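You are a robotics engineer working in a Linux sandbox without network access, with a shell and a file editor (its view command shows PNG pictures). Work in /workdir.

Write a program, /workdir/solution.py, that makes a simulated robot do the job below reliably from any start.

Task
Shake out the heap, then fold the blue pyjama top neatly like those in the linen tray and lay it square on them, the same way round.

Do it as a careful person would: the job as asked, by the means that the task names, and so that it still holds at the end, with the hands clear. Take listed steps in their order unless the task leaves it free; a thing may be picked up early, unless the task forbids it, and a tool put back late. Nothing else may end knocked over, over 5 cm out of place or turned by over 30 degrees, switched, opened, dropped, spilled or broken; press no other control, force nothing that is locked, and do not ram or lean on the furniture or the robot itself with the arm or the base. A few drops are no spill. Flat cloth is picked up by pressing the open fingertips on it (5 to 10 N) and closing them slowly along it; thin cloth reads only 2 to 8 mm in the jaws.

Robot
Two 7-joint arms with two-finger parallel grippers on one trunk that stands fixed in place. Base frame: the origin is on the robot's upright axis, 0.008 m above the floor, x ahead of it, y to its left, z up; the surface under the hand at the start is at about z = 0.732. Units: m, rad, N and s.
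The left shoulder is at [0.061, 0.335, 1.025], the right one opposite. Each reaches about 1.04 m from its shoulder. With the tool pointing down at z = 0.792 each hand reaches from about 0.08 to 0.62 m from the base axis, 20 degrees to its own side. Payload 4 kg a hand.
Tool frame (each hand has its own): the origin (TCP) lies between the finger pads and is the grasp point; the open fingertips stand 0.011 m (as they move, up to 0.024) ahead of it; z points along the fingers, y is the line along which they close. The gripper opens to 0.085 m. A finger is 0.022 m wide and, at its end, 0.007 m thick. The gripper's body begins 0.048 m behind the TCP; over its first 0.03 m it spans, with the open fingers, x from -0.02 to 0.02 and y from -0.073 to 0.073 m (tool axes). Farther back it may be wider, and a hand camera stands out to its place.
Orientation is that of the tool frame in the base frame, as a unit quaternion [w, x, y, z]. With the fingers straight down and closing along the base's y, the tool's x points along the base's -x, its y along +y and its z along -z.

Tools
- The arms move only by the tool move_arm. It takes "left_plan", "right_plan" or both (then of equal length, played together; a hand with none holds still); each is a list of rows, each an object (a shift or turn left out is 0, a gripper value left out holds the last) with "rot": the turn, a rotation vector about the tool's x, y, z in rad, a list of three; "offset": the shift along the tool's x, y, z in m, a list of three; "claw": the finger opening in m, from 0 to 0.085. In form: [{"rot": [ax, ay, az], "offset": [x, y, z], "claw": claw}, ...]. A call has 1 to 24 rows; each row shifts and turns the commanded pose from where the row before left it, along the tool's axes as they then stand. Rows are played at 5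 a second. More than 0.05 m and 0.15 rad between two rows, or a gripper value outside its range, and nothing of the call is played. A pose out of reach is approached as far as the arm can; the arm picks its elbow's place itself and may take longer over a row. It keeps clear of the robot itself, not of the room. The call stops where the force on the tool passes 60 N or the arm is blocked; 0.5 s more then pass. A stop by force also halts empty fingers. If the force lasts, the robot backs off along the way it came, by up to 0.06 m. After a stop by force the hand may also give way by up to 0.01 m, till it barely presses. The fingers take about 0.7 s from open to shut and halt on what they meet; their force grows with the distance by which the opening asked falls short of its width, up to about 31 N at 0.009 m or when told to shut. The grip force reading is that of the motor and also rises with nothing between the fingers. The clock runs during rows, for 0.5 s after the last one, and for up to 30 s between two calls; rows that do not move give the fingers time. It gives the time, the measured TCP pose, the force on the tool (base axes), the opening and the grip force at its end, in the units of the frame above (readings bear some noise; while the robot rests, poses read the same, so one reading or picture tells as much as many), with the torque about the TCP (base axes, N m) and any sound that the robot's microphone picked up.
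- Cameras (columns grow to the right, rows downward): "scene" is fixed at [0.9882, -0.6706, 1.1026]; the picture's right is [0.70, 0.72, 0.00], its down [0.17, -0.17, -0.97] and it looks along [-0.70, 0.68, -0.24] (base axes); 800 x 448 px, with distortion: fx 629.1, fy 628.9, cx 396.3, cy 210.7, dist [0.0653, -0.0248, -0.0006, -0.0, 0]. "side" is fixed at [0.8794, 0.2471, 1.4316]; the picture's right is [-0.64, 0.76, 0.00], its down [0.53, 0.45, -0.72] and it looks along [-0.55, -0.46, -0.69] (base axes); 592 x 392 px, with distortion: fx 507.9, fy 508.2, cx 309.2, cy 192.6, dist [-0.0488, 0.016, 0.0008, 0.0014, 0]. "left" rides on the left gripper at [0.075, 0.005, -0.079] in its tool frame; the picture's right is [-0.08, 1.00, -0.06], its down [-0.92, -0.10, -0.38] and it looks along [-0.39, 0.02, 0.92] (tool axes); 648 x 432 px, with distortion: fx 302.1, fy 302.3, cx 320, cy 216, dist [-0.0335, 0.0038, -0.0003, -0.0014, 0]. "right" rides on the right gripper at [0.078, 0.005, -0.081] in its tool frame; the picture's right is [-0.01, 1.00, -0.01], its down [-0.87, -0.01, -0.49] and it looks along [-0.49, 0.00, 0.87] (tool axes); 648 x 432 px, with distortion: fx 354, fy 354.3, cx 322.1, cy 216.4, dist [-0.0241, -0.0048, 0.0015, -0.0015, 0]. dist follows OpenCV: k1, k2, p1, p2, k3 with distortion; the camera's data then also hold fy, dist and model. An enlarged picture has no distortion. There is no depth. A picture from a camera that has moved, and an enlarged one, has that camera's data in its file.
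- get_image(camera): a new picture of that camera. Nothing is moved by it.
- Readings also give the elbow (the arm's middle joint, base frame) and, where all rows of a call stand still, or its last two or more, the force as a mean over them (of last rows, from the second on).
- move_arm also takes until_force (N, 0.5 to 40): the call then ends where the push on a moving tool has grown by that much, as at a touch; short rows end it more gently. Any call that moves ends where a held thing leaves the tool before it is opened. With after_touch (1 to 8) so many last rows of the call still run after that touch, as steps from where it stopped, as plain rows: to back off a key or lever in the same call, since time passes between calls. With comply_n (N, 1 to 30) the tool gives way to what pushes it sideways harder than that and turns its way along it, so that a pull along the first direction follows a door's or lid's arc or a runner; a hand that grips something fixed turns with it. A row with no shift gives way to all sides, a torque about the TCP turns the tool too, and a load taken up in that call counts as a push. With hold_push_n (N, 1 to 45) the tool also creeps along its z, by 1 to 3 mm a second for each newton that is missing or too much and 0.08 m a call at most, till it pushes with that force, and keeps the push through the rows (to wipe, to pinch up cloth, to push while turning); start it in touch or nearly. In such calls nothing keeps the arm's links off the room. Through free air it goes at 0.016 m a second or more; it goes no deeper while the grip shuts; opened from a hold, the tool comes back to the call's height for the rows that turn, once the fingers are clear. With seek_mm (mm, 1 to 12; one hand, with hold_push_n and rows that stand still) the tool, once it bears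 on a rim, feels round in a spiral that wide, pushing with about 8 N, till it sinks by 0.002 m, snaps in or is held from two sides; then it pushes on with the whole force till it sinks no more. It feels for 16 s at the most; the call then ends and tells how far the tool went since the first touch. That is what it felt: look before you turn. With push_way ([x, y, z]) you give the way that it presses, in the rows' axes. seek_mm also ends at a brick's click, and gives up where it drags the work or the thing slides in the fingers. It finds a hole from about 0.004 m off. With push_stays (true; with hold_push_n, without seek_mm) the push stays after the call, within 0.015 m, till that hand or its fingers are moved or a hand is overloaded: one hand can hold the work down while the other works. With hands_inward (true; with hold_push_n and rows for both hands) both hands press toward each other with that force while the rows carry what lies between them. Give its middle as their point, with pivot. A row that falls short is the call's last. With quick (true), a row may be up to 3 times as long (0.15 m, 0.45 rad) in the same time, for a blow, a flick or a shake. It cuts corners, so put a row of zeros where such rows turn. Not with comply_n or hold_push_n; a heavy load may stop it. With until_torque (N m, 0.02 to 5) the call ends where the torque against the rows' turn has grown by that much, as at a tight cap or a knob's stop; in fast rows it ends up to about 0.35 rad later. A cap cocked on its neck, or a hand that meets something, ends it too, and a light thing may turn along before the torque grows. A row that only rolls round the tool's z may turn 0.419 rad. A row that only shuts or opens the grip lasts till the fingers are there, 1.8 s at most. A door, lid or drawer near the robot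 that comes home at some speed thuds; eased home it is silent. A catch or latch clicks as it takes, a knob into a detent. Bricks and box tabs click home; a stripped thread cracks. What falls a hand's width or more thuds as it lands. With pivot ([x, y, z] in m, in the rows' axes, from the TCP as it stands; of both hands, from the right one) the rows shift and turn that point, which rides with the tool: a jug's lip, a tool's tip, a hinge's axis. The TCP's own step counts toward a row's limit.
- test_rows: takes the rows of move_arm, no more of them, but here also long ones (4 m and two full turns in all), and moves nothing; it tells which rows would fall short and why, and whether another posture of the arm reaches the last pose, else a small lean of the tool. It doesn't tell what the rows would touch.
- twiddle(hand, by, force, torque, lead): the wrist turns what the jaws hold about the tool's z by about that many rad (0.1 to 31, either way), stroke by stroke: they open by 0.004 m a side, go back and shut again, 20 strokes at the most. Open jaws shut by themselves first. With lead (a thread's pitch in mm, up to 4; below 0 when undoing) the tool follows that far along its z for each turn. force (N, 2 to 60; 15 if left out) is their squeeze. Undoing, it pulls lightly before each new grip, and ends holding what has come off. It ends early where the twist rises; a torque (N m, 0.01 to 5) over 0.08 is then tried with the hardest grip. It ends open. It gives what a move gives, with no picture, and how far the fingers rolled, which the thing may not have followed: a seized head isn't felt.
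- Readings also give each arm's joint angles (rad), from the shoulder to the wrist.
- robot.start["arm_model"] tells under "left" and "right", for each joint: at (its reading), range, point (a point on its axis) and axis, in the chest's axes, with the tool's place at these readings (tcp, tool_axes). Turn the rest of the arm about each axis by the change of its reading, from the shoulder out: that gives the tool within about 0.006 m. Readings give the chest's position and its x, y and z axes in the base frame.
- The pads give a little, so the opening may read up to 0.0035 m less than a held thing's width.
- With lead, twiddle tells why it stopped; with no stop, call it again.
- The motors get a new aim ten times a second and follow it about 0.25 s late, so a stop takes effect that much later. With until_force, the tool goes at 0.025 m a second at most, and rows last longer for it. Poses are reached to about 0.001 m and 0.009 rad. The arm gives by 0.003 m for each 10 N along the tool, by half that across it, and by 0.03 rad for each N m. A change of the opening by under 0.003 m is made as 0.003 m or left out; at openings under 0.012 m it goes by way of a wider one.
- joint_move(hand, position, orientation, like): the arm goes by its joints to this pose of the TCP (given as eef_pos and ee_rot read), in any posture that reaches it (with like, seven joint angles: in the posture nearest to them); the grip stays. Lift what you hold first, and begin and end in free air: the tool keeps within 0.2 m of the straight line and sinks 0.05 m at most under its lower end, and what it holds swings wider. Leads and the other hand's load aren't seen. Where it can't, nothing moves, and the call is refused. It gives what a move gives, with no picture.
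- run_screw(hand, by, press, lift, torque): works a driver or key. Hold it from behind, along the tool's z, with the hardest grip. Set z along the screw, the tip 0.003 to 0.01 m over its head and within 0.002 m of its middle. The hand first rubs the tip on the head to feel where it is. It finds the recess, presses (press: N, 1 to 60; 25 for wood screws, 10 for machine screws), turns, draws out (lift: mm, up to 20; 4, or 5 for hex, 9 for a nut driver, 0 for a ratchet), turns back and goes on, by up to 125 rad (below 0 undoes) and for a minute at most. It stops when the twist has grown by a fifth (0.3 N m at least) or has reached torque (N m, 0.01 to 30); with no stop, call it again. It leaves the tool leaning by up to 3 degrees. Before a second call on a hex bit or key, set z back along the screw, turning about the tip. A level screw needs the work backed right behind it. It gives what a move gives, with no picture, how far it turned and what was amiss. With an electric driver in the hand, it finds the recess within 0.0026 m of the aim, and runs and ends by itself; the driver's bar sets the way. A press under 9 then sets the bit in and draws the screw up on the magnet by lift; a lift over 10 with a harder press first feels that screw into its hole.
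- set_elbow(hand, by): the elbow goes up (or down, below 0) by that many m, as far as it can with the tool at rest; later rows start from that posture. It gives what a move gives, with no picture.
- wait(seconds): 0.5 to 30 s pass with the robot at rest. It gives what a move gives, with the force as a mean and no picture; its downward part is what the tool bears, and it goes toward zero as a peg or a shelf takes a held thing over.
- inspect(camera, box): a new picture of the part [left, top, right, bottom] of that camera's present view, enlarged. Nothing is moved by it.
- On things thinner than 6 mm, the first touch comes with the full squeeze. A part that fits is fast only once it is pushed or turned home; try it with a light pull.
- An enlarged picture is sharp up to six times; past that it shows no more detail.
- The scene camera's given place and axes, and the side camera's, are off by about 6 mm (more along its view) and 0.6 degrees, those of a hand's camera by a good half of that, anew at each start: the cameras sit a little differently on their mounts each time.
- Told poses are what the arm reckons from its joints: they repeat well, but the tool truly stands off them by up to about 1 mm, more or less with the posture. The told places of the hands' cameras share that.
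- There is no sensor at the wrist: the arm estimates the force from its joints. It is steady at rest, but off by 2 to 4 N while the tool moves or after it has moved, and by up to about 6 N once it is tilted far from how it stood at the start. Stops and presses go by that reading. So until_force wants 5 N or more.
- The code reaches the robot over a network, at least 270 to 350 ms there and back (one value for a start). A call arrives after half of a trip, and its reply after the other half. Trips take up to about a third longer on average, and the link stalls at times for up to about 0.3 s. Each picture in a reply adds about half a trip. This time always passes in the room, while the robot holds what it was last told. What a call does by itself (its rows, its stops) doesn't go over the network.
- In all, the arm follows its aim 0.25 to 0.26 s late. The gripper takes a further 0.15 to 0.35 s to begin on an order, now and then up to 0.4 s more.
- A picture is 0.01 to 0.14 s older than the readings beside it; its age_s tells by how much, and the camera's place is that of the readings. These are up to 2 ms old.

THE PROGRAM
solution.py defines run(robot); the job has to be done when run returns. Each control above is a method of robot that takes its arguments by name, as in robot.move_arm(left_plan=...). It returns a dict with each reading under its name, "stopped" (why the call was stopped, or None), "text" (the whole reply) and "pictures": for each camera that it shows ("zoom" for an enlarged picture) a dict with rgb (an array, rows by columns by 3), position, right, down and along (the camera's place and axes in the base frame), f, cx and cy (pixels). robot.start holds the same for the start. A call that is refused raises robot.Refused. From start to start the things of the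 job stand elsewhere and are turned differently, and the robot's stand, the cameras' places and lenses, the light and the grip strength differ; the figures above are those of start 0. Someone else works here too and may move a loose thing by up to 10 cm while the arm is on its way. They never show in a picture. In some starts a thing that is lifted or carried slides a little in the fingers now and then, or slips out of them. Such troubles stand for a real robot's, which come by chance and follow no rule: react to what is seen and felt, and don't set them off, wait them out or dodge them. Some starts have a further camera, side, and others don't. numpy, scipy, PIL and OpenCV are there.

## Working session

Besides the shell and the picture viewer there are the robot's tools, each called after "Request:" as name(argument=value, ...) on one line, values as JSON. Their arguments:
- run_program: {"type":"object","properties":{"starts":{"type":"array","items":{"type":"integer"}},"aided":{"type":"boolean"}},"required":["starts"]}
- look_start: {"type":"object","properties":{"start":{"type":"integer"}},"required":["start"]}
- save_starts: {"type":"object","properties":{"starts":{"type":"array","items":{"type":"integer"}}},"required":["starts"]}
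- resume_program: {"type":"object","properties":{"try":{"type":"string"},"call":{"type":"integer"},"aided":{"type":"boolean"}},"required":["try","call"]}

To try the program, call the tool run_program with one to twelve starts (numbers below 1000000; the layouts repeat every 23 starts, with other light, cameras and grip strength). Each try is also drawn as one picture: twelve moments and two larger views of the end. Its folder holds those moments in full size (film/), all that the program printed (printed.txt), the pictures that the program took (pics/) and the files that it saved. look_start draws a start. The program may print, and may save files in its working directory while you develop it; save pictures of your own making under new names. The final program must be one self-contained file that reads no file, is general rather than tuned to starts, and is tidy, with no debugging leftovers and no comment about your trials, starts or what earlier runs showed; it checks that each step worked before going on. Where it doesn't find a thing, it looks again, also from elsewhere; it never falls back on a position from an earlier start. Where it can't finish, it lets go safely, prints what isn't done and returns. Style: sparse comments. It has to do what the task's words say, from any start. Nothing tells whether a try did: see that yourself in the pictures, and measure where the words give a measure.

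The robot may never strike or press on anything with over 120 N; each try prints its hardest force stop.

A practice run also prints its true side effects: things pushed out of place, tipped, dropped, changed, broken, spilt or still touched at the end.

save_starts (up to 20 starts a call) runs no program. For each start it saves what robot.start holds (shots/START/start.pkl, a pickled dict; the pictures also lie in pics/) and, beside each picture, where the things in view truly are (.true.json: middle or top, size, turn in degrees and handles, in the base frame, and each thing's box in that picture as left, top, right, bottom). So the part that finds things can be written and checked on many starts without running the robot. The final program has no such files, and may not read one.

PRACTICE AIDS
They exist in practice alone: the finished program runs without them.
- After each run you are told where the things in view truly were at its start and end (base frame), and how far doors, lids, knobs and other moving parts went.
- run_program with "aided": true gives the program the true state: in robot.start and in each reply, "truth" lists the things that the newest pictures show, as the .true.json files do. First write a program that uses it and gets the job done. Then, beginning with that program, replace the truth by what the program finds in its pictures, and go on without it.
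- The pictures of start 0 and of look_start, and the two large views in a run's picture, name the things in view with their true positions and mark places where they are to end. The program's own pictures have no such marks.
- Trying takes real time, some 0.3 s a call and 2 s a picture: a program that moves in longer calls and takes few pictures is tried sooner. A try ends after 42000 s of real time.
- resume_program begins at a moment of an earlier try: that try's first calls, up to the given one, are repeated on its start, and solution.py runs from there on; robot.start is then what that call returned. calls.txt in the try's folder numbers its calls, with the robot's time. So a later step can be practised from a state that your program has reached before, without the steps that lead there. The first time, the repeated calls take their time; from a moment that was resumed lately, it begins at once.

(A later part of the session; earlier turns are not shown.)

```bash
cd /workdir/dev; cat a_motion.py b_view.py
```

```text
"""Shake out the blue pyjama top, fold it like those in the linen tray and lay it on them."""
import contextlib
import itertools
from collections import namedtuple

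import cv2
import numpy as np
from scipy import ndimage, optimize, spatial, stats
from scipy.spatial.transform import Rotation

HANDS = ("left", "right")
OTHER = {"left": "right", "right": "left"}
SIDE = {"left": 1, "right": -1}
UP = np.array([0.0, 0.0, 1.0])
OPEN = 0.085
TIP = 0.024
HELD = 0.0008
UPPER_ARM, FOREARM, WRIST = 0.421, 0.314, 0.31
GIRTH = np.array([0.05] * 6 + [0.045] * 4 + [0.04, 0.02, 0.025])
TABLE_Z = 0.738
TUB_HEIGHT = 0.09
ATTEMPTS = 8

To = namedtuple("To", "pos rot claw", defaults=(None, None, None))


class Stuck(Exception):
    """A step that cannot be done."""


# The last two come from measuring a thing of which a picture shows too little.
FAILURES = (Stuck, ValueError, IndexError)


def unit(v):
    return np.asarray(v, float) / (np.linalg.norm(v) + 1e-12)


def dist(a, b):
    return float(np.linalg.norm(np.subtract(a, b)))


def at(xy, z):
    return np.array([xy[0], xy[1], z], float)


def way(degrees):
    return np.array([np.cos(np.radians(degrees)), np.sin(np.radians(degrees))])


def heading(v):
    return float(np.degrees(np.arctan2(v[1], v[0])))


def wrap(degrees, period=360):
    return (degrees + period / 2) % period - period / 2


def turn(v):
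    return cv2.Rodrigues(np.asarray(v, float))[0]


def rotvec(rot):
    return Rotation.from_matrix(rot).as_rotvec()


def aim(head, tilt, spin=0.0):
    """Tool axes: fingers tilted from straight down toward the heading, camera on that side."""
    h, t, s = np.radians([head, tilt, spin])
    return turn([0, 0, h]) @ turn([0, -t, 0]) @ np.diag([1.0, -1, -1]) @ turn([0, 0, s])


def spine(elbow, wrist, pos, fingers, camera):
    """Points along the forearm and hand, and at the camera; GIRTH gives their radii."""
    return np.concatenate([np.linspace(elbow, wrist, 6), np.linspace(wrist, pos - 0.08 * fingers, 6)[1:],
                           [pos, pos - 0.095 * fingers + 0.075 * camera]])


class Arm:
    def __init__(self, start, hand):
        model = start["arm_model"][hand]
        axes, chest = np.array(start["chest axes"]), np.array(start["chest position"])
        self.zero = np.array(model["at"])
        self.low, self.high = np.array(model["range"]).T
        self.points = np.array(model["point"]) @ axes + chest
        self.axes = np.array([unit(a) for a in model["axis"]]) @ axes
        self.tcp = np.array(model["tcp"]) @ axes + chest
        self.tool = (np.array(model["tool_axes"]) @ axes).T

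    def forward(self, q):
        rot, shift, points, axes = np.eye(3), np.zeros(3), [], []
        for point, axis, angle in zip(self.points, self.axes, q - self.zero):
            points.append(rot @ point + shift)
            axes.append(rot @ axis)
            rot = rot @ turn(axis * angle)
            shift = points[-1] - rot @ point
        return rot @ self.tcp + shift, rot @ self.tool, np.array(points), np.array(axes)

    def solve(self, q, pos, rot, rounds=30, free=1):
        """The joints nearest to q for a pose, and by how much they miss it."""
        q = np.array(q, float)
        for _ in range(rounds):
            p, r, points, axes = self.forward(q)
            miss = np.r_[pos - p, rotvec(rot @ r.T)]
            if np.abs(miss).max() < 1e-3:
                break
            jac = np.vstack([np.cross(axes, p - points).T, axes.T]) * free
            dq = jac.T @ np.linalg.solve(jac @ jac.T + 1e-4 * np.eye(6), miss)
            q = np.clip(q + dq * min(1, 0.3 / np.abs(dq).max()), self.low, self.high)
        return q, np.abs(miss).max()


class Body:
    """Both arms, moved by poses in the base frame."""

    def __init__(self, robot):
        self.robot = robot
        self.state = robot.start
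        self.arms = {hand: Arm(robot.start, hand) for hand in HANDS}
        self.tightest = ""

    def pos(self, hand):
        return np.array(self.state[hand + "_eef_pos"], float)

    def rot(self, hand):
        return Rotation.from_quat(np.roll(self.state[hand + "_ee_rot"], -1)).as_matrix()

    def width(self, hand):
        return self.state[hand + "_width"]

    def joints(self, hand):
        return np.array(self.state[hand + "_joint angles"], float)

    def clearance(self, points):
        return np.ones(np.shape(points)[:-1])

    def call(self, name, **arguments):
        try:
            reply = getattr(self.robot, name)(**arguments)
        except self.robot.Refused as refusal:
            raise Stuck(f"a move was refused ({refusal})") from refusal
        self.state = {**self.state, **reply}
        return reply

    def rows(self, legs):
        """Cut legs, each {hand: To, "step": m a row, "rows": at least}, into poses a row apart."""
        pose = {hand: To(self.pos(hand), self.rot(hand)) for hand in HANDS}
        path = [pose]
        for leg in legs:
            step, count, moves = leg.get("step", 0.048), leg.get("rows", 1), {}
            for hand in HANDS:
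                to, now = leg.get(hand, To()), path[-1][hand]
                shift = np.zeros(3) if to.pos is None else to.pos - now.pos
                twist = np.zeros(3) if to.rot is None else rotvec(now.rot.T @ to.rot)
                size = max(np.linalg.norm(shift) / step, np.linalg.norm(twist) / max(3 * step, 0.1))
                count = max(count, int(np.ceil(size)))
                moves[hand] = now, shift, twist, to.claw
            for part in np.arange(1, count + 1) / count:
                path.append({hand: To(now.pos + part * shift, now.rot @ turn(part * twist), claw)
                             for hand, (now, shift, twist, claw) in moves.items()})
        return path

    def strain(self, *legs):
        """How near legs come to joint ends, the room or the other arm: 0 is easy, 1 is too near."""
        q = {hand: self.joints(hand) for hand in HANDS}
        worst, excused = (0.0, ""), {}
        for pose in self.rows(legs):
            spines, strains = [], {}
            for hand, arm in self.arms.items():
                pos, rot, _ = pose[hand]
                q[hand], miss = arm.solve(q[hand], pos, rot, 8)
                joints = arm.forward(q[hand])[2]
                spines.append(spine(joints[3], joints[5], pos, rot[:, 2], rot[:, 0]))
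                strains[f"the {hand} arm's reach"] = (miss - 0.001) / 0.003
                strains[f"the {hand} arm's joints"] = 0.9 - np.minimum(q[hand] - arm.low, arm.high - q[hand]).min() / 0.2
            strains["the wall or the tub"] = (0.07 - (self.clearance(spines) - GIRTH).min()) / 0.05
            strains["the other arm"] = (0.06 - (spatial.distance.cdist(*spines) - np.add.outer(GIRTH, GIRTH)).min()) / 0.05
            for name, strain in strains.items():
                worst = max(worst, (strain - excused.setdefault(name, max(strain - 0.85, 0)), name))
            if worst[0] >= 1:
                break
        self.tightest = worst[1]
        return worst[0]

    def go(self, *legs, **options):
        """Play legs; False if the arms were stopped or fell short."""
        hands = [hand for hand in HANDS if any(hand in leg for leg in legs)]
        if self.strain(*legs) >= 1:
            print("BARRED", self.tightest, len(legs))  # DBG
            for hand in hands:
                if self.pos(hand)[2] > TABLE_Z + 0.2:
                    self.unwind(hand, self.pos(hand), self.rot(hand), 0.1)
            if self.strain(*legs) >= 1:
                if len(legs) == 1:
                    raise Stuck(f"a move is barred by {self.tightest}")
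                return all(self.go(leg, **options) for leg in legs)
        path = self.rows(legs)
        plans = {hand: [] for hand in hands}
        for before, after in zip(path, path[1:]):
            for hand in hands:
                a, b = before[hand], after[hand]
                row = {"offset": (a.rot.T @ (b.pos - a.pos)).tolist(), "rot": rotvec(a.rot.T @ b.rot).round(7).tolist()}
                plans[hand].append(row if b.claw is None else {**row, "claw": float(b.claw)})
        if any(leg.get("step", 0) > 0.048 for leg in legs):
            options["quick"] = True
        for first in range(0, len(path) - 1, 24):
            part = {hand + "_plan": plans[hand][first:first + 24] for hand in hands}
            if self.call("move_arm", **part, **options)["stopped"]:
                return False
        return all(dist(self.pos(hand), path[-1][hand].pos) < 0.02 for hand in hands)

    def unwind(self, hand, pos, rot, slack=0.45):
        """Go to a pose with the elbow up and the wrist in the middle of its range."""
        arm = self.arms[hand]
        wrist = pos - WRIST * rot[:, 2] - arm.points[1]
        ahead = arm.forward([0, 0.3, 0, 1.2, 0, 1.2, 0])[0] - arm.points[1]
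        swing = arm.axes[0, 2] * np.radians(heading(wrist) - heading(ahead))
        like, miss = arm.solve([swing, 0.3, 0, 1.2, 0, 1.2, 0], pos, rot, free=[1, 1, 0.3, 1, 1, 1, 1])
        if miss > 0.003 or dist(pos, self.pos(hand)) < 0.01 and np.abs(like - self.joints(hand)).max() < slack:
            return
        quat = np.roll(Rotation.from_matrix(rot).as_quat(), 1)
        self.call("joint_move", hand=hand, position=pos.tolist(), orientation=quat.tolist(), like=like.tolist())

    def withdraw(self, poses):
        """Take empty hands to poses in free air, by their joints where the straight way is barred."""
        lift = {hand: To(self.pos(hand) + 0.08 * UP, None, OPEN) for hand in poses}
        singly = [{hand: pose, "step": 0.14} for hand, pose in poses.items()]
        ways = [[{**poses, "step": 0.14}], [lift, *singly], [lift, *singly[::-1]]]
        self.go(*next((legs for legs in ways if self.strain(*legs) < 1), [lift]))
        for hand, pose in poses.items():
            self.unwind(hand, pose.pos, pose.rot)
            if dist(self.pos(hand), pose.pos) > 0.03:
                raise Stuck(f"the {hand} hand did not get clear")


def disc(radius):
    return cv2.getStructuringElement(cv2.MORPH_ELLIPSE, (2 * radius + 1, 2 * radius + 1))


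def morph(mask, operation, radius):
    return cv2.morphologyEx(mask.astype(np.uint8), operation, disc(radius)) > 0


def largest(mask):
    labels, count = ndimage.label(mask)
    return labels == 1 + np.argmax(np.bincount(labels.ravel())[1:]) if count else mask


def middle(mask):
    return np.argwhere(mask).mean(axis=0)[::-1]


CELL = 0.002
GRID = np.stack(np.meshgrid(np.arange(1.32, 0.26, -CELL), np.arange(0.68, -0.8, -CELL), indexing="ij"), -1)


def cells(points):
    """Column and row of base-frame points in the top-down grid."""
    return ((GRID[0, 0] - np.asarray(points)[..., :2]) / CELL)[..., ::-1]


def sample(layer, points):
    return ndimage.map_coordinates(layer, np.moveaxis(cells(points), -1, 0)[::-1], order=1, mode="nearest")


def filled(*polygons):
    mask = np.zeros(GRID.shape[:2], np.uint8)
    for polygon in polygons:
        cv2.fillPoly(mask, [np.round(cells(polygon) * 8).astype(np.int32)], 1, shift=3)
    return mask > 0


def depth_in(mask):
    """Distance to the mask's outline, below 0 outside."""
    inner, outer = (cv2.distanceTransform(m.astype(np.uint8), cv2.DIST_L2, 5) for m in (mask, ~mask))
    return np.where(mask, inner - 0.5, 0.5 - outer) * CELL


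def outline(mask):
    ring = max(cv2.findContours(mask.astype(np.uint8), cv2.RETR_EXTERNAL, cv2.CHAIN_APPROX_NONE)[0], key=len)
    return GRID[ring[:, 0, 1], ring[:, 0, 0]]


class Frame:
    """A place and heading on the table; its axes point ahead and to the left."""

    def __init__(self, origin, head):
        self.origin, self.head = np.array(origin[:2], float), head
        self.axes = np.array([way(head), way(head + 90)])

    def out(self, points):
        return self.origin + np.asarray(points, float) @ self.axes

    def into(self, points):
        return (np.asarray(points, float)[..., :2] - self.origin) @ self.axes.T


def box_round(points, head):
    """Middle frame and size of the box round points at a heading."""
    frame = Frame(points.mean(axis=0), head)
    low, high = np.percentile(frame.into(points), [0.1, 99.9], axis=0)
    return Frame(frame.out((low + high) / 2), head), high - low


def tight_box(points, head, leeway=20):
    """Middle frame and size of the smallest box round points, near a heading."""
    return min((box_round(points, h) for h in head + np.arange(-leeway, leeway, 0.5)), key=lambda box: box[1].prod())


def edge_of(mask, frame, side):
    """Points along the left (1) or right (-1) edge of a mask, in a frame, without its ends."""
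    ahead, aside = frame.into(outline(mask)).T
    stations = np.linspace(ahead.min() + 0.012, ahead.max() - 0.03, 30)
    return np.array([[station, side * (side * aside[np.abs(ahead - station) < 0.007]).max()] for station in stations])


class View:
    """A picture with its camera. Tints are log(B/G) and log(G/R), less those of the table top."""

    def __init__(self, picture, table_tint=(0.0, 0.0)):
        self.rgb = np.asarray(picture["rgb"])
        self.origin = np.array(picture["position"], float)
        self.axes = np.array([picture[name] for name in ("right", "down", "along")], float)
        self.lens = np.array([[picture["f"], 0, picture["cx"]],
                              [0, picture.get("fy", picture["f"]), picture["cy"]], [0, 0, 1]], float)
        self.warp = np.array(picture.get("dist", np.zeros(5)), float)
        smooth = cv2.GaussianBlur(self.rgb.astype(np.float32), (0, 0), 0.9)
        logs = np.log(smooth + 6)
        self.tint = np.dstack([logs[..., 2] - logs[..., 1], logs[..., 1] - logs[..., 0]]) - np.float32(table_tint)
        self.light = smooth.max(axis=2)

    def pixels(self, points):
        local = (np.asarray(points, float) - self.origin) @ self.axes.T
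        x, y = (local[..., i] / np.maximum(local[..., 2], 1e-4) for i in (0, 1))
        k1, k2, p1, p2 = self.warp[:4]
        r2 = x * x + y * y
        gain = 1 + k1 * r2 + k2 * r2 * r2
        bent = np.stack([x * gain + 2 * p1 * x * y + p2 * (r2 + 2 * x * x),
                         y * gain + 2 * p2 * x * y + p1 * (r2 + 2 * y * y)], -1)
        return np.where((r2 < 2.8)[..., None], bent * np.diag(self.lens)[:2] + self.lens[:2, 2], -1e4)

    def rays(self, pixels):
        flat = cv2.undistortPoints(np.array(pixels, float).reshape(-1, 1, 2), self.lens, self.warp)[:, 0]
        return np.c_[flat, np.ones(len(flat))] @ self.axes

    def on_plane(self, pixels, point, normal=UP):
        rays = self.rays(pixels)
        return self.origin + rays * ((point - self.origin) @ normal / (rays @ normal))[:, None]

    def from_above(self, layer, z):
        """A layer of the picture on the top-down grid, as if all lay at height z."""
        where = self.pixels(np.dstack([GRID, np.full(GRID.shape[:2], z)])).astype(np.float32)
        flat = cv2.remap(layer.astype(np.float32), where, None, cv2.INTER_LINEAR)
        return flat > 0.5 if layer.dtype == bool else flat

    def table(self):
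        return (np.hypot(self.tint[..., 0], self.tint[..., 1]) < 0.045) & (self.light > 45) & (self.light < 251)

    def blue(self):
        return (self.tint[..., 0] + 0.4 * self.tint[..., 1] > 0.13) & (self.light > 25)

    def yellow(self):
        bleach = np.where(self.light > 245, 0.4, 1)
        return (self.tint.sum(axis=2) < -0.42 * bleach) & (self.tint[..., 0] < -0.32 * bleach) & (self.light > 70)
```

```bash
cd /workdir/dev; cat b2_shirt.py c_room.py
```

```text
# The left half of a flat top, neck to hem, from its middle: toward the collar, and to the left.
HALF = np.array([[0.195, 0.02], [0.207, 0.054], [0.164, 0.134], [0.091, 0.25], [0.012, 0.193], [0.022, 0.159], [-0.207, 0.153]])
COLLAR, SHOULDER, HEM = HALF[[1, 2, 6]]
PRINT = 0.05
SLEEVES_OUT, SLEEVES_IN = (np.vstack([half, half[::-1] * [1, -1]]) for half in (HALF, np.delete(HALF, [3, 4], axis=0)))
BODY_RING = np.vstack([np.linspace(a, b, int(dist(a, b) / 0.02) + 1, endpoint=False)
                       for a, b in zip(SLEEVES_IN, np.roll(SLEEVES_IN, -1, axis=0))])
PATTERN_SPOT = np.array([0.8, 0.0])
PATTERN_DEPTHS = [depth_in(filled(pattern + PATTERN_SPOT)) for pattern in (SLEEVES_OUT, SLEEVES_IN)]

Sight = namedtuple("Sight", "mask mark")


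def mirror_axis(mask, guess):
    """The frame, near a guess, in whose axis the body and collar of a flat top are best mirrored."""
    ring, inside = outline(mask), depth_in(mask)
    ahead, aside = guess.into(ring).T
    ring = ring[(ahead < -0.03) & (ahead > -0.17) | (ahead > 0.1) & (np.abs(aside) < 0.11)]

    def frame(values):
        return Frame(guess.out([0, values[0]]), guess.head + values[1])

    def misses(values):
        return sample(inside, frame(values).out(frame(values).into(ring) * [1, -1]))

    fits = [optimize.least_squares(misses, [0, turned], x_scale=[1, 400], loss="soft_l1", f_scale=0.003) for turned in (-8, 8)]
    return frame(min(fits, key=lambda fit: fit.cost).x)


def front_frame(sight):
    """The frame at the print, heading toward the collar, if the top lies open with its front up; else None."""
    if sight.mark is None:
        return None
    ring, inside, centre = outline(sight.mask)[::6], depth_in(sight.mask), GRID[sight.mask].mean(axis=0)

    def misses(values):
        frame, scale = Frame(values, values[2]), values[3]
        outer, inner = (sample(depth, frame.into(ring) / scale + PATTERN_SPOT) for depth in PATTERN_DEPTHS)
        return np.r_[np.minimum(outer, 0) + np.maximum(inner, 0), np.minimum(sample(inside, frame.out(scale * BODY_RING)), 0),
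                     2 * (frame.into(sight.mark) - [PRINT, 0]), 0.5 * (scale - 1)]

    fit = min((optimize.least_squares(misses, [*centre, head, 1], x_scale=[1, 1, 200, 4], max_nfev=15)
               for head in range(0, 360, 45)), key=lambda fit: fit.cost)
    frame = Frame(fit.x, wrap(fit.x[2]))
    print("fit", np.array([np.sqrt(2 * fit.cost / len(ring)), fit.x[3], dist(frame.into(sight.mark), [PRINT, 0])]))  # DBG
    if np.sqrt(2 * fit.cost / len(ring)) > 0.016 or fit.x[3] < 0.88 or dist(frame.into(sight.mark), [PRINT, 0]) > 0.05:
        return None
    frame = mirror_axis(sight.mask, frame)
    return Frame(frame.out(frame.into(sight.mark) * [1, 0]), frame.head)


def rumple(sight, frame):
    """By how much an open top falls short of its full length, width and hem corners, or its print lies off its axis."""
    ahead, aside = frame.into(GRID[sight.mask]).T
    hem = max(ahead[np.abs(aside - station) < 0.01].min(initial=0) for station in (-0.12, 0, 0.12))
    corner = min((side * aside - ahead).max() for side in (1, -1))
    width = np.ptp(aside[np.abs(ahead + 0.12) < 0.004])
    flaws = [COLLAR[0] - HEM[0] - (ahead.max() - hem), 2 * HEM[1] - width - 0.01,
             PRINT - HEM[0] + HEM[1] - corner - 0.025, abs(frame.into(sight.mark)[1]) - 0.008]
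    print("rumple", np.array(flaws))  # DBG
    return max(flaws)


def corners(mask, reach=0.035):
    """Places just inside the corners of a silhouette, each with the share of cloth round it, sharpest first."""
    ring, points, found = outline(mask), GRID[mask], []
    window = disc(round(reach / CELL)).astype(np.float32)
    share = sample(cv2.filter2D(mask.astype(np.float32), -1, window / window.sum()), ring)
    share = ndimage.gaussian_filter1d(share, 2, mode="wrap")
    for i in np.argsort(share):
        if share[i] <= min(share[i - 1], share[(i + 1) % len(ring)]) and (share[i] < 0.44 or len(found) < 3):
            inward = points[np.linalg.norm(points - ring[i], axis=1) < reach].mean(axis=0) - ring[i]
            place = ring[i] + 0.02 * unit(inward)
            if all(dist(place, other) > 0.04 for other, _ in found):
                found.append((place, share[i]))
    return found


def square_end(mask, places):
    """The frame, heading inward, between two of some corners that bound an end shaped like the hem; or None."""
    ring, best, least = outline(mask), None, 0.0125
    for left, right in itertools.permutations(places, 2):
        frame = Frame((left + right) / 2, heading(left - right) - 90)
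        ahead, aside = frame.into(ring).T
        misfit = np.minimum(ahead, dist(left, right) / 2 - np.abs(aside))[ahead < 0.12].std()
        if 1.4 < dist(left, right) / HEM[1] < 2.05 and ahead.max() > 0.25 and misfit < least:
            best, least = frame, misfit
    return best


def hem_places(mask, frame):
    """Where to pinch the left and right ends of the hem, for a frame that heads away from it."""
    points = GRID[depth_in(mask) > 0.011]
    return [points[np.argmax(frame.into(points) @ [-1, side])] for side in (1, -1)]


def collar_middle(mask, frame):
    """How far to the left of a frame's axis the notch between the two tips of the collar lies."""
    ahead, aside = frame.into(outline(mask)).T

    def peak(station, leeway):
        return ahead[np.abs(aside - station) < leeway].max(initial=0)

    def notch(centre):
        steps = [peak(centre + side * COLLAR[1], 0.009) - peak(centre + side * 0.6 * COLLAR[1], 0.003) for side in (1, -1)]
        return min(steps) + np.minimum(steps, 0.012).sum()

    return max(np.arange(-0.04, 0.041, 0.002), key=notch)


def meet(origins, rays):
    """The point nearest to several lines of sight."""
    across = [np.eye(3) - np.outer(unit(ray), unit(ray)) for ray in rays]
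    return np.linalg.solve(sum(across), sum(a @ o for a, o in zip(across, origins)))


Pile = namedtuple("Pile", "frame size top")


class Room(Body):
    """The table with its walls, the pile and the tub."""

    def __init__(self, robot):
        super().__init__(robot)
        self.z = TABLE_Z
        self.tints = {}
        self.mounts = {}
        for hand in HANDS:
            view = View(self.picture(hand))
            along = view.axes[2] @ self.rot(hand)
            self.mounts[hand] = ((view.origin - self.pos(hand)) @ self.rot(hand),
                                 np.degrees(np.arctan2(-along[0], along[2])))
        self.corner = self.depth = self.pile = self.tub = self.tub_home = self.tray_home = None

    def clearance(self, points):
        """How far points are from the side wall and, with less margin needed, from the parked tub."""
        gap = super().clearance(points) if self.corner is None else -self.corner.into(points)[..., 1]
        if self.tub:
            corner, size = self.tub
            aside = np.linalg.norm(np.maximum(np.abs(corner.into(points) - size / 2) - size / 2, 0), axis=-1)
            above = np.maximum(np.asarray(points)[..., 2] - self.z - TUB_HEIGHT, 0)
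            gap = np.minimum(gap, np.hypot(aside, above) + 0.02)
        return gap

    def table_top(self, margin):
        """The table in the top-down grid, less a margin at its near edge."""
        ahead, aside = np.moveaxis(self.corner.into(GRID), -1, 0)
        return (ahead > margin) & (ahead < self.depth - 0.015) & (aside < -0.012)

    def picture(self, camera):
        return self.robot.get_image(camera=camera)["pictures"][camera]

    def view(self, hand):
        picture = self.picture(hand)
        if hand not in self.tints:
            raw = View(picture)
            ahead = (np.abs(GRID - [0.8, -0.1]) < [0.33, 0.45]).all(axis=2) & (raw.from_above(raw.light, self.z) > 70)
            tints = raw.from_above(raw.tint, self.z)[ahead][::40]
            alike = spatial.distance.cdist(tints, tints) < 0.02
            self.tints[hand] = tints[alike[alike.sum(axis=1).argmax()]].mean(axis=0)
        return View(picture, self.tints[hand])

    def eye(self, hand, place, lean=0.0):
        """The pose that brings a hand's camera as near to a place as it gets, looking down and a little ahead."""
        offset, pitch = self.mounts[hand]
        rot = aim(0, pitch + lean)
        pos = np.asarray(place, float) - rot @ offset
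        reach = pos - WRIST * rot[:, 2] - self.arms[hand].points[1]
        return To(pos - unit(reach) * max(np.linalg.norm(reach) - 0.71, 0), rot, OPEN)

    def rest(self, hand):
        place = self.corner.out([0.1, -0.17]) if hand == "left" else [0.5, -0.38]
        return To(at(place, self.z + 0.5), aim(0, 30), OPEN)

    def view_from(self, hand, place, height, lean=0.0):
        self.withdraw({OTHER[hand]: self.rest(OTHER[hand]), hand: self.eye(hand, at(place, self.z + height), lean)})
        return self.view(hand)

    def survey(self):
        for hand, y in (("right", -0.25), ("left", 0.2)):
            self.unwind(hand, *self.eye(hand, [0.56, y, 1.45], 12)[:2])
        views = {hand: self.view(hand) for hand in HANDS}
        self.find_table(views)
        self.feel_table(views)
        self.find_table(views)
        return views

    def find_table(self, views):
        """The frame at the table's near corner by the side wall, and the table's depth."""
        top = np.any([view.from_above(view.table(), self.z) for view in views.values()], axis=0)
        points = GRID[largest(morph(top, cv2.MORPH_OPEN, 4))][::7]
        head = min(np.arange(-20, 20, 0.25), key=lambda h: np.ptp(np.percentile(points @ way(h), [1, 99])))
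        frame, size = box_round(points, head)
        self.corner, self.depth = Frame(frame.out(size * [-0.5, 0.5]), head), size[0]

    def feel(self, hand, place, guess):
        """The height at which shut fingertips touch a place, or None if it is not near the guess."""
        above = {hand: To(at(place, guess + 0.14), aim(-45, 0), 0.0), "step": 0.1}
        self.go(above, {hand: To(at(place, guess + TIP + 0.04))})
        touched = not self.go({hand: To(at(place, guess + TIP - 0.03)), "step": 0.003}, until_force=7)
        level = self.pos(hand)[2] - TIP
        self.go(above)
        return level if touched and abs(level - guess) < 0.028 else None

    def feel_table(self, views):
        for _ in range(3):
            room = depth_in(views["left"].from_above(views["left"].table(), self.z))
            spot = GRID.reshape(-1, 2)[np.argmax(np.minimum(room, 0.06) - 0.1 * np.linalg.norm(GRID - [0.52, 0.2], axis=2))]
            level = self.feel("left", spot, self.z)
            self.withdraw({"left": self.eye("left", [0.56, 0.2, 1.4], 12)})
            views["left"] = self.view("left")
            if level:
                self.z = level
                return
        raise Stuck("the table top was not felt")

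    def pile_print(self, view):
        """Masks of the print on the pile and of the garment that bears it, or None."""
        labels, count = ndimage.label(morph(view.yellow(), cv2.MORPH_OPEN, 1))
        sizes = np.bincount(labels.ravel())
        for label in sorted(range(1, count + 1), key=lambda n: -sizes[n])[:6]:
            mark = ndimage.binary_fill_holes(labels == label)
            ring = morph(mark, cv2.MORPH_DILATE, 7) & ~morph(mark, cv2.MORPH_DILATE, 3)
            tint = np.median(view.tint[ring], axis=0)
            place = self.corner.into(view.on_plane(middle(mark), UP * self.z)[0])
            if sizes[label] < 150 or view.blue()[ring].mean() > 0.3 or place[0] < 0 or np.linalg.norm(tint) < 0.1:
                continue
            along, across = view.tint @ unit(tint), view.tint @ unit([-tint[1], tint[0]])
            cloth = (along > 0.55 * np.linalg.norm(tint)) & (np.abs(across) < 0.4 * along) & (view.light > 60)
            cloth = ndimage.binary_fill_holes(cloth | morph(mark, cv2.MORPH_DILATE, 3))
            return mark, largest(morph(cloth, cv2.MORPH_OPEN, 2))
        return None

    def find_pile(self, views):
        """Look at the pile from two places; its frame heads toward the collar."""
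        guess = None if self.pile is None else self.pile.frame.origin
        for view in views:
            found = self.pile_print(view)
            if found:
                guess = view.on_plane(middle(found[1]), UP * (self.z + 0.04))[0, :2]
        search = [[0.55, -0.45], [0.75, -0.3], [0.55, -0.7], [0.55, -0.1]]
        for _ in range(5):
            if guess is None and search:
                view = self.view_from("right", search.pop(0), 0.58, 8)
                found = self.pile_print(view)
                guess = view.on_plane(middle(found[1]), UP * (self.z + 0.04))[0, :2] if found else None
            if guess is None:
                continue
            sights = []
            for aside in (-0.1, 0.1):
                view = self.view_from("right", guess + [-0.085, aside], 0.45)
                sights.append((view, self.pile_print(view)))
            guess = None
            if not all(found for _, found in sights):
                continue
            mark = meet([v.origin for v, _ in sights], [v.rays(middle(found[0]))[0] for v, found in sights])
            tops = [view.from_above(found[1], mark[2] - 0.005) for view, found in sights]
            top = tops[0] & tops[1]
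            if top.sum() < 0.8 * (tops[0] | tops[1]).sum():
                guess = sights[1][0].on_plane(middle(sights[1][1][1]), UP * (self.z + 0.04))[0, :2]
                continue
            points, inside = GRID[top], depth_in(top)
            centre, ring = points.mean(axis=0), outline(top)

            def lopsided(head):
                frame = Frame(centre, head)
                return np.abs(sample(inside, frame.out(frame.into(ring) * [1, -1]))).mean()

            head = min(heading(centre - mark[:2]) + np.arange(-30, 30, 0.5), key=lopsided)
            self.pile = Pile(*box_round(points, head), mark[2])
            return
        raise Stuck("the folded tops were not found")

    def tub_in(self, view):
        """The box round the largest pale thing on the table that is not the tray, or None."""
        pale = (view.tint[..., 1] < -0.05) & (view.light > 80) | (view.light > 251)
        mask = view.from_above(pale, self.z) & self.table_top(0.02)
        mask &= (np.abs(self.pile.frame.into(GRID)) > self.pile.size / 2 + 0.06).any(axis=2)
        mask = largest(morph(morph(mask, cv2.MORPH_CLOSE, 3), cv2.MORPH_OPEN, 10))
        if mask.sum() * CELL ** 2 < 0.03:
            return None
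        ring = outline(mask)
        rim = view.on_plane(view.pixels(np.c_[ring, np.full(len(ring), self.z)]), UP * (self.z + TUB_HEIGHT))
        return tight_box(outline(filled(rim) & filled(ring)), self.corner.head, 45)

    def find_tub(self):
        """Frame at the near right corner of the tub's rim and the rim's size, or None."""
        for eye in ([0.2, -0.2], [0.38, -0.2], [0.3, -0.45]):
            for _ in range(3):
                found = self.tub_in(self.view_from("left", self.corner.out(eye), 0.55, 8))
                if found is None:
                    break
                frame, size = found
                before, eye = eye, np.minimum(self.corner.into(frame.origin) + [-0.075, 0], [0.38, -0.15])
                if dist(eye, before) < 0.04:
                    print("tub", frame.origin, frame.head, size)  # DBG
                    return Frame(frame.out(-size / 2), frame.head), size
        return None

    def tub_grip(self, corner):
        return To(at(corner.out([0.062, 0.004]), self.z + TUB_HEIGHT - 0.011), aim(corner.head, 50))

    def slide_tub(self, tub, goal):
        """Take the tub by its side wall and slide it till its corner is seen at a goal."""
        for _ in range(6):
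            if tub is None:
                break
            corner = tub[0]
            if dist(corner.origin, goal.origin) < 0.02 and abs(corner.head - goal.head) < 6:
                self.tub = tub
                return
            start, end = self.tub_grip(corner), self.tub_grip(goal)
            above = at(-0.02 * self.corner.axes[0], 0.08)
            self.go({"left": To(start.pos + above, start.rot, 0.045), "step": 0.1})
            if self.go({"left": start, "step": 0.01}, until_force=8):
                self.go({"left": To(claw=0.012)}, {"left": To(claw=0.0)})
                if self.width("left") > HELD:
                    self.go({"left": To(end.pos + 0.002 * UP, end.rot), "step": 0.015}, until_force=20)
            self.go({"left": To(claw=0.04)}, {"left": To(self.pos("left") + above)})
            tub = self.find_tub()
        raise Stuck("the tub is not where it should be")

    def park_tub(self):
        """Slide the tub to the back of the table, to make room for spreading the top."""
        self.tub, tub = None, self.find_tub()
        if tub is None:
            return
        corner, size = tub
        ahead, aside = self.corner.into(corner.origin)
        goal = corner
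        for back in np.arange(ahead, self.depth - size[0] - 0.04, 0.01)[::-1]:
            place = Frame(self.corner.out([back, min(aside, -size[1] - 0.045)]), self.corner.head)
            end = self.tub_grip(place)
            if self.strain({"left": self.tub_grip(corner)}, {"left": end}, {"left": To(end.pos + [0.017, 0, 0.08])}) < 0.7:
                goal = place
                break
        self.tub_home = self.tub_home or corner
        self.slide_tub(tub, goal)

    def return_tub(self):
        if self.tub_home:
            self.tub, tub = None, self.find_tub()
            self.slide_tub(tub, self.tub_home)

    def find_tray(self):
        """Frame and size of the tray under the pile."""
        tray = self.pile.frame
        view = self.view_from("right", tray.origin - [0.06, 0], 0.55)
        table = view.table() & (view.light < 1.1 * np.percentile(view.light, 80))
        things = view.from_above(~table, self.z + 0.01) & self.table_top(0.008)
        top = ndimage.binary_fill_holes(morph(view.blue() | view.yellow(), cv2.MORPH_OPEN, 3))
        bare = ~view.from_above(morph(top, cv2.MORPH_DILATE, 4), self.z + 0.01)
        for _ in range(3):
            mask = things & (np.abs(tray.into(GRID)) < self.pile.size / 2 + 0.075).all(axis=2)
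            mask = largest(morph(ndimage.binary_fill_holes(mask), cv2.MORPH_OPEN, 8)) & bare
            tray, size = tight_box(GRID[morph(mask, cv2.MORPH_OPEN, 2)], self.pile.frame.head)
        return tray, size

    def push_tray(self, goal):
        """Push the tray sideways with two fingertips till it is seen at a goal; gives its frame."""
        for _ in range(5):
            tray, size = self.find_tray()
            print("tray", tray.origin, tray.head, size, goal)  # DBG
            self.tray_home = self.tray_home or tray
            shift = goal - tray.origin
            if abs(tray.axes[1] @ shift) < 0.02:
                return tray
            shift = np.clip(tray.axes @ shift, *np.outer([-1, 1], [0.7, 1]) * abs(tray.axes[1] @ shift)) @ tray.axes
            normal = tray.axes[1] * np.sign(tray.axes[1] @ shift)
            touch = tray.origin - shift * size[1] / 2 / (normal @ shift) - 0.008 * normal
            lead = at(0.023 * unit(shift), 0)
            start = at(touch, self.z + 0.014) - lead
            self.go({"right": To(start + 0.13 * UP, aim(wrap(tray.head + 90, 180), 0), OPEN), "step": 0.14},
                    {"right": To(start + 0.05 * UP)})
            self.go({"right": To(start), "step": 0.01}, until_force=8)
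            if dist(self.pos("right"), start) < 0.006:
                self.go({"right": To(start + lead + at(shift, 0)), "step": 0.015})
                self.pile = self.pile._replace(frame=Frame(tray.origin + shift, self.pile.frame.head))
            self.go(*({"right": To(self.pos("right") - lead + rise * UP)} for rise in (0.01, 0.13)))
        raise Stuck("the tray is not where it should be")

    def return_tray(self):
        if self.tray_home:
            self.push_tray(self.tray_home.origin)
            self.tray_home = None
```

```bash
cd /workdir/dev; cat d_hands.py z_dev.py; cat meas.py pk.py
```

```text
Hold = namedtuple("Hold", "tip rot")
Bar = namedtuple("Bar", "x y height head span roll", defaults=(0,))
SWINGS, TILTS = np.array(list(itertools.product(range(-180, 180, 15), range(0, 80, 5))), float).T


def hold_of(pose):
    return Hold(pose.pos + TIP * pose.rot[:, 2], pose.rot)


def yaw_of(rot):
    """How a hand would be turned about the vertical if it were set upright."""
    upright = turn(unit(np.cross(rot[:, 2], -UP)) * np.arccos(np.clip(-rot[2, 2], -1, 1))) @ rot
    return heading(upright[:, 0])


def aims(heads, tilts, yaws):
    """Many tool orientations: turned to a yaw, then tilted toward a heading."""
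    return Rotation.from_euler("ZYZ", np.c_[heads, -tilts, yaws - heads], degrees=True).as_matrix() * [1, -1, -1]


class Hands(Room):
    """What the hands do with cloth."""

    def find_lane(self):
        """The free part of the table: a frame on the near edge, between the tray and the wall."""
        tray = self.pile.frame.out((self.pile.size / 2 + 0.045) * [[1, 1], [1, -1], [-1, 1], [-1, -1]])
        aside = max(self.corner.into(tray)[:, 1].max() + 0.29, self.corner.into([0.6, 0.06])[1])
        self.lane = Frame(self.corner.out([0, min(aside, -0.35)]), self.corner.head)

    def silhouette(self, views, z):
        """Where the top and its print are, for all that the views can tell; None if it is not in them."""
        masks, marks, hidden = [], [], []
        for view in views:
            blue, warm = view.blue(), (view.tint.sum(axis=2) < -0.3) | view.yellow()
            fingers = morph((view.light < 75) & ~blue & ~view.table(), cv2.MORPH_OPEN, 4)
            hidden.append(~view.from_above(~morph(fingers, cv2.MORPH_DILATE, 14) | blue, z))
            masks.append(view.from_above(blue, z))
            marks.append(view.from_above(warm, z))
        blue = np.any(masks, axis=0) & np.all(np.array(masks) | hidden, axis=0)
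        blue = morph(blue & self.table_top(-0.05), cv2.MORPH_OPEN, 2)
        mark = np.any(marks, axis=0) & ndimage.binary_fill_holes(largest(morph(blue, cv2.MORPH_CLOSE, 25)))
        mask = ndimage.binary_fill_holes(largest(blue | morph(mark, cv2.MORPH_DILATE, 2)))
        if mask.sum() * CELL ** 2 < 0.006:
            return None
        return Sight(mask, GRID[mark].mean(axis=0) if mark.sum() * CELL ** 2 > 0.002 else None)

    def look(self):
        """The top as both hands' cameras see it from high above the lane."""
        for ahead, aside in ((0.08, 0), (0.08, -0.2), (0.2, 0)):
            self.withdraw({"left": self.eye("left", at(self.lane.out([ahead, aside + 0.13]), self.z + 0.68), 5),
                           "right": self.eye("right", at(self.lane.out([ahead, aside - 0.15]), self.z + 0.66), 5)})
            sight = self.silhouette([self.view(hand) for hand in HANDS], self.z + 0.006)
            if sight:
                return sight
        raise Stuck("the blue top was not found")

    def close_look(self, place, z):
        """The top, lying at a height, as the right hand's camera sees it from above a place."""
        return self.silhouette([self.view_from("right", place - [0.05, 0], 0.52)], z) or self.look()

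    def now(self, hands=HANDS):
        return {hand: To(self.pos(hand), self.rot(hand)) for hand in hands}

    def hold(self, hand):
        return hold_of(self.now()[hand])

    def radial(self, hand, place):
        return heading(place[:2] - self.arms[hand].points[1, :2])

    def leans(self, hand, tip, rots, wishes):
        """The easiest of some orientations, with fingers near the wished ways: costs, orientations, arm points."""
        shoulder, fingers, camera = self.arms[hand].points[1], rots[..., 2], rots[..., 0]
        wrist = tip - (WRIST + TIP) * fingers
        span = np.linalg.norm(wrist - shoulder, axis=1)[:, None]
        along = (wrist - shoulder) / span
        upward = (UP - along * along[:, 2:]) / np.sqrt(1 - along[:, 2:] ** 2)
        level = np.clip((UPPER_ARM ** 2 + span ** 2 - FOREARM ** 2) / (2 * UPPER_ARM * span), -1, 1)
        elbow = shoulder + UPPER_ARM * (level * along + np.sqrt(1 - level ** 2) * upward)
        spines = spine(elbow, wrist, tip - TIP * fingers, fingers, camera).swapaxes(0, 1)
        forearm, hinge = (wrist - elbow) / FOREARM, np.cross(upward, along)
        straight, bent, skewed = ((fingers * axis).sum(axis=1) for axis in (forearm, np.cross(hinge, forearm), hinge))
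        wall = (self.clearance(spines) - GIRTH).min(axis=1)
        excess = [(span[:, 0] - 0.7) / 0.012, (0.3 - span[:, 0]) / 0.02, (-0.15 - straight) / 0.1,
                  (0.6 * np.abs(skewed) - bent) / 0.4, (0.06 - wall) / 0.03, (tip[2] + 0.06 - spines[:, -1, 2]) / 0.01]
        cost = (np.maximum(excess, 0) ** 2).sum(axis=0) + sum(((fingers - wish) ** 2).sum(axis=1) for wish in wishes)
        order = np.argsort(cost)[:130]
        return cost[order], rots[order], spines[order]

    def poses(self, choices):
        """The easiest poses, clear of each other, for {hand: (tip, orientations, wishes)}."""
        costs, rots, spines = zip(*(self.leans(hand, *choice) for hand, choice in choices.items()))
        best = [0]
        if len(choices) == 2:
            gaps = spatial.distance.cdist(*(points.reshape(-1, 3) for points in spines))
            gaps = gaps.reshape(spines[0].shape[:2] + spines[1].shape[:2]) - np.add.outer(GIRTH, GIRTH)[:, None]
            total = np.add.outer(*costs) + (np.maximum(0.06 - gaps.min(axis=(1, 3)), 0) / 0.025) ** 2
            best = np.unravel_index(total.argmin(), total.shape)
        return {hand: To(choices[hand][0] - TIP * rot[i, :, 2], rot[i]) for hand, rot, i in zip(choices, rots, best)}

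    def route(self, stops, tilt=None, step=0.048):
        """Legs through stops, each {hand: Hold}; the hands lean as they must, or toward a tilt if one is given."""
        legs = [self.now()]
        for holds in stops:
            choices = {}
            for hand, (tip, rot) in holds.items():
                radial, fingers = self.radial(hand, tip), rot[:, 2]
                rots = aims(np.r_[heading(fingers), radial + SWINGS], np.r_[np.degrees(np.arccos(min(-fingers[2], 1))), TILTS],
                            radial + np.clip(wrap(yaw_of(rot) - radial), -150, 150))
                choices[hand] = tip, rots, [fingers] * 3 if tilt is None else [aim(radial, tilt)[:, 2], legs[-1][hand].rot[:, 2]]
            legs.append({**self.poses(choices), "step": step})
        return legs[1:]

    def carry(self, *legs, **options):
        """Play legs with cloth in the hands that they name."""
        done = self.go(*legs, **options)
        if any(self.width(hand) < HELD for hand in HANDS if hand in legs[0]):
            raise Stuck("the top slipped from the fingers")
        if not done and not options:
            raise Stuck("the arms were stopped")

    def approach(self, poses, gap):
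        legs = {hand: self.rest(hand) for hand in HANDS}
        legs.update({hand: To(pose.pos + 0.02 * UP - 0.06 * pose.rot[:, 2], pose.rot, gap) for hand, pose in poses.items()})
        near = {hand: To(pose.pos + 0.015 * UP) for hand, pose in poses.items()}
        return {**legs, "step": 0.14}, {**near, "step": 0.025}, {**poses, "step": 0.008}

    def plan_pinch(self, places, orders=None, yaws=None, height=0.014):
        """The easiest way to bring level jaws to one or two places, with the cameras toward yaws if these are given."""
        plans = []
        for order in orders or itertools.permutations(HANDS, len(places)):
            choices = {}
            for hand, place in sorted(zip(order, places)):
                radial = self.radial(hand, place)
                heads = [yaws[hand]] if yaws else radial + np.array(sorted(range(-90, 91, 15), key=abs))
                heads, tilts = np.array(list(itertools.product(heads, range(-23 if yaws else 2, 70, 5)))).T
                choices[hand] = at(place, self.z + height), aims(heads, tilts, heads), [aim(radial, 8)[:, 2]]
            poses = self.poses(choices)
            reach = sum(dist(pose.pos, self.arms[hand].points[1]) ** 2 for hand, pose in poses.items())
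            strain = self.strain(*self.approach(poses, 0))
            if strain < 1:
                plans.append((max(strain, 0.5) + 2 * reach, poses))
        if not plans:
            raise Stuck(f"the way to the top is barred by {self.tightest}")
        return min(plans, key=lambda plan: plan[0])[1]

    def knead(self, hands, openings, force, drift=(0, 0)):
        """Move the fingers while their tips press down."""
        legs = [{hand: To(self.pos(hand) + (i + 1) / len(openings) * at(drift, 0), None, claw) for hand in hands}
                for i, claw in enumerate(openings)]
        down = unit(sum(-self.rot(hand)[2] for hand in hands))
        self.go({**{hand: To() for hand in hands}, "rows": 4}, *legs, hold_push_n=force, push_way=down.tolist())

    def pinch(self, poses, gap=0.04, drift=(0, 0)):
        """Press the open fingertips on the cloth and close them along it."""
        if not self.go(*self.approach(poses, gap)):
            raise Stuck("the hands were stopped on their way to the top")
        self.knead(poses, np.linspace(gap, 0, round(gap / 0.015) + 1)[1:], 8, drift)
        if any(self.width(hand) < HELD for hand in poses):
            raise Stuck("the fingers caught no cloth")

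    def let_go(self, hands):
        self.go({hand: To(claw=0.035) for hand in hands},
                {**{hand: To(self.pos(hand) - 0.04 * self.rot(hand)[:, 2] + 0.03 * UP) for hand in hands}, "step": 0.025})

    def stroke_off(self, bar, opening, length, rise=0.0):
        """Open the hands and back away, so that the inner fingers lay the crease down."""
        back = at(-length * way(bar.head), rise)
        self.go({hand: To(claw=opening) for hand in HANDS},
                {**{hand: To(self.pos(hand) + back) for hand in HANDS}, "step": 0.015},
                {hand: To(self.pos(hand) + back + 0.06 * UP) for hand in HANDS})

    def shake(self, leg):
        """Legs that shake what hangs from the hands at the end of a leg."""
        swings = [at(-0.07 * self.lane.axes[0], -0.05), np.zeros(3)] * 2
        return [{**{hand: To(leg[hand].pos + swing) for hand in HANDS if hand in leg}, "step": 0.14}
                for swing in swings for _ in range(2)]

    def bar(self):
        """The line between the fingertips, facing so that the left hand is on its left."""
        left, right = (self.hold(hand).tip for hand in HANDS)
        return Bar(*((left + right) / 2 - self.z * UP), wrap(heading(left - right) - 90), dist(left, right))

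    def sweep(self, bars, tilt=None, step=0.048):
        """Legs that take both hands from the first bar through the others; roll points the fingers the way it faces."""
        stops = []
        for a, b in zip(bars, bars[1:]):
            count = int(max(dist(a[:3], b[:3]) / 0.14, abs(a.head - b.head) / 31)) + 1
            for x, y, height, head, span, roll in np.linspace(a, b, count + 1)[1:]:
                line = at(way(head + 90), 0)
                twist = turn(-line * np.radians(roll)) @ turn(UP * np.radians(head - bars[0].head))
                stops.append({hand: Hold([x, y, self.z + height] + SIDE[hand] * span / 2 * line, twist @ self.rot(hand))
                              for hand in HANDS})
        return self.route(stops, tilt, step)


import time as _time, pickle as _pickle
np.set_printoptions(precision=3,suppress=True,linewidth=250)
class _Spy:
    def __init__(s,robot):
        s.r=robot; s.Refused=robot.Refused; s.start=dict(robot.start); s.n=0; s.t0=_time.time(); s.things={}; s.f=open('log.txt','w')
        s.note(robot.start)
    def note(s,r):
        t=r.get('truth')
        if isinstance(t,dict): t=t.get('things')
        for o in t or []: s.things[o['name']]=o
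    def __getattr__(s,name):
        def f(**kw):
            r=getattr(s.r,name)(**kw); s.n+=1; s.note(r)
            line=f"#{s.n} [{_time.time()-s.t0:.0f}s] t={r.get('time')} {name} "+' '.join(f'{k}={len(v) if k.endswith("plan") else v}' for k,v in kw.items() if k not in('like','orientation','position'))
            for c,p in r.get('pictures',{}).items():
                q=dict(p); q['rgb']=cv2.imencode('.png',p['rgb'])[1]
                _pickle.dump((q,r.get('truth'),{k:v for k,v in r.items() if k not in('pictures','truth','text')}),open(f'shot_{s.n:03d}_{kw.get("camera",c)}.pkl','wb'))
            if name not in('get_image','inspect','test_rows'):
                for h in HANDS:
                    if h+'_plan' in kw or kw.get('hand')==h or name=='wait':
                        line+=f" | {h[0].upper()} {np.array(r[h+'_eef_pos'])} F{np.array(r[h+'_contact_force'])} w{r[h+'_width']*1000:.1f} ey{r[h+'_elbow'][1]:.2f} q{np.round(r[h+'_joint angles'],1)}"
                for l in r['text'].split('\n'):
                    if not l.startswith(('left_','right_','time','chest','left joints allow','right joints allow','truth','stops so')): line+='\n      !! '+l[:200]
            s.f.write(line+'\n'); s.f.flush()
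            return r
        return f
_run=run
_print=print
def run(robot):
    global print, SPY
    SPY=_Spy(robot)
    def print(*a):
        _print('   >>',*a,file=SPY.f,flush=True)
    try: _run(SPY)
    except Exception:
        import traceback; print(traceback.format_exc()); _print(traceback.format_exc()[-400:])
    _print('real',round(_time.time()-SPY.t0))
import sys
sys.path.insert(0,'/workdir/dev')
from ortho import *
np.set_printoptions(precision=0,suppress=True,linewidth=200)
def meas(f,run):
    p,t,r=load(f); room=pickle.load(open(run+'/room.pkl','rb'))
    o=t['blue pyjama top']; gs=[v for k,v in t.items() if k.startswith('folded')]
    if not gs: return None
    gr=max(gs,key=lambda v:v['centre'][2]); fr=Frame(gr['centre'],gr['yaw']+90); top=gr['foot_top_z'][1]; W,L=gr['size'][:2]
    V=View(p,room['tints']['right']); z=top+0.012
    a=np.arange(.15,-.15,-.001); U,Wd=np.meshgrid(a,a,indexing='ij'); P=fr.out(np.stack([U,Wd],-1))
    px=V.pixels(np.dstack([P,np.full(U.shape,z)])).astype(np.float32)
    im=cv2.remap(p['rgb'][:,:,::-1].copy(),px,None,cv2.INTER_CUBIC)
    m=ndimage.binary_fill_holes(largest(cv2.remap((V.blue()|morph(V.yellow(),cv2.MORPH_DILATE,2)).astype(np.float32),px,None,cv2.INTER_LINEAR)>.5))
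    if m.sum()<1000: return None
    pts=np.c_[U[m],Wd[m]]; box,size=tight_box(pts,0)
    ws=[m[abs(a-u)<.01].any(0).sum() for u in(-.08,-.03,.02,.07)]
    e=np.array([pts[:,0].max()-L/2,-pts[:,0].min()-L/2,pts[:,1].max()-W/2,-pts[:,1].min()-W/2])*1000
    print('%-10s'%f.split('start')[-1].replace('/shot','')[:-10],gr['name'][7:10],'dsize',(size-[L,W])*1000,'turn %.0f'%box.head,'fill %.2f'%(m.sum()*1e-6/size.prod()),'far,near,l,r',e,'w',*ws,'neck',fr.into(o['neck'])*1000,'hem',*(fr.into(np.array(o['own_corners'][:2]))*1000),'thick %.0f'%((o['top_z']-top)*1000),o['lies_open'])
    cv2.rectangle(im,(int(150-W*500),int(150-L*500)),(int(150+W*500),int(150+L*500)),(0,0,255),1)
    for c,col in zip(o['own_corners'],[(0,0,255),(0,128,255),(0,160,0),(0,255,0)]):
        q=150-fr.into(np.array(c))*1000; cv2.circle(im,(int(q[1]),int(q[0])),2,col,-1)
    cv2.putText(im,f.split('start')[-1].replace('/shot','')[:-10],(3,14),0,.5,(0,0,255),1)
    return im
if __name__=='__main__':
    ims=[]
    for run in sys.argv[1:]:
        f=run if run.endswith('pkl') else sorted(glob.glob(run+'/shot_*_right.pkl'))[-1]
        im=meas(f,os.path.dirname(f))
        if im is not None: ims.append(im)
    sheet(ims,min(5,len(ims)))
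"""shots of the untidiness looks: pk.py first|last|all runs"""
import re,sys
for run in sys.argv[2:]:
    L=open(run+'/log.txt').read().split('\n')
    ix=[i for i,l in enumerate(L) if '>> untidy' in l]
    for i in {'first':ix[:1],'last':ix[-1:],'all':ix}[sys.argv[1]]:
        print(run+'/shot_%03d_right.pkl'%int(re.match(r'#(\d+)',L[i-1]).group(1)))
```

```bash
cd /workdir/dev; mkdir -p old/v13; cp a_motion.py b_view.py b2_shirt.py c_room.py d_hands.py e_job.py old/v13/; cat ed.py; python3 meas.py $(python3 pk.py all ../runs/024_start* | awk 'NR%3==2')
```

```text
import re
def sub(f,a,b,n=1):
    s=open(f).read(); assert s.count(a)>=1,(f,a); assert n==0 or s.count(a)==n,(f,a,s.count(a)); open(f,'w').write(s.replace(a,b))
def block(f,start,end,new):
    s=open(f).read(); i=s.index(start); j=s.index(end,i+1) if end else len(s); open(f,'w').write(s[:i]+new+s[j:])
122_188    gre dsize [ 9. 10.] turn -4 fill 0.89 far,near,l,r [11.  7.  2. 14.] w 172 186 197 193 neck [114.  -7.] hem [66. 57.] [ 68. -40.] thick 33 0.29
124_139    gre dsize [-1. 20.] turn 0 fill 0.88 far,near,l,r [ 16. -12.  12.  12.] w 171 184 200 213 neck [118.  -3.] hem [85. 42.] [ 89. -48.] thick 30 0.3
33_140     gre dsize [-12.  -3.] turn 0 fill 0.91 far,near,l,r [  6. -14.  -4.   5.] w 164 171 182 191 neck [111.   3.] hem [97. 46.] [ 89. -66.] thick 35 0.26
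42_151     gre dsize [3. 5.] turn 2 fill 0.88 far,near,l,r [ 8.  1. 17. -8.] w 168 178 190 199 neck [112.   4.] hem [60. 62.] [ 66. -31.] thick 32 0.28
59_222     gre dsize [-1.  9.] turn 4 fill 0.89 far,near,l,r [ 4.  1. 19. -3.] w 168 181 191 202 neck [114.   0.] hem [68. 54.] [ 55. -34.] thick 33 0.28
63_158     gre dsize [-1. 22.] turn 0 fill 0.88 far,near,l,r [12. -8. 23.  3.] w 175 184 201 216 neck [113. -10.] hem [89. 63.] [ 73. -46.] thick 34 0.29
73_210     gre dsize [ 3. -2.] turn 0 fill 0.94 far,near,l,r [14. -5. -9. 10.] w 176 180 189 187 neck [122.  14.] hem [84. 37.] [ 52. -68.] thick 32 0.29
77777_159  gre dsize [-4. -1.] turn 3 fill 0.91 far,near,l,r [ 3. -1.  3. -0.] w 160 170 187 191 neck [114. -15.] hem [67. 40.] [ 65. -40.] thick 34 0.27
84_189     gre dsize [-3.  4.] turn 3 fill 0.89 far,near,l,r [ 15. -10.  15.  -7.] w 166 172 185 198 neck [117.   3.] hem [84. 43.] [ 73. -39.] thick 29 0.28
85_178     gre dsize [9. 9.] turn 0 fill 0.88 far,near,l,r [ 5. 11. 16. -2.] w 168 180 191 203 neck [119.  15.] hem [61. 63.] [ 51. -32.] thick 30 0.3
87_138     gre dsize [ 0. -4.] turn -0 fill 0.93 far,near,l,r [16. -9. -6.  5.] w 171 179 187 189 neck [116.   1.] hem [98. 59.] [ 61. -44.] thick 37 0.28
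93_181     gre dsize [-1.  5.] turn 1 fill 0.89 far,near,l,r [ 7. -2. 10. -1.] w 170 176 189 199 neck [113.   7.] hem [92. 46.] [ 81. -40.] thick 30 0.28
```

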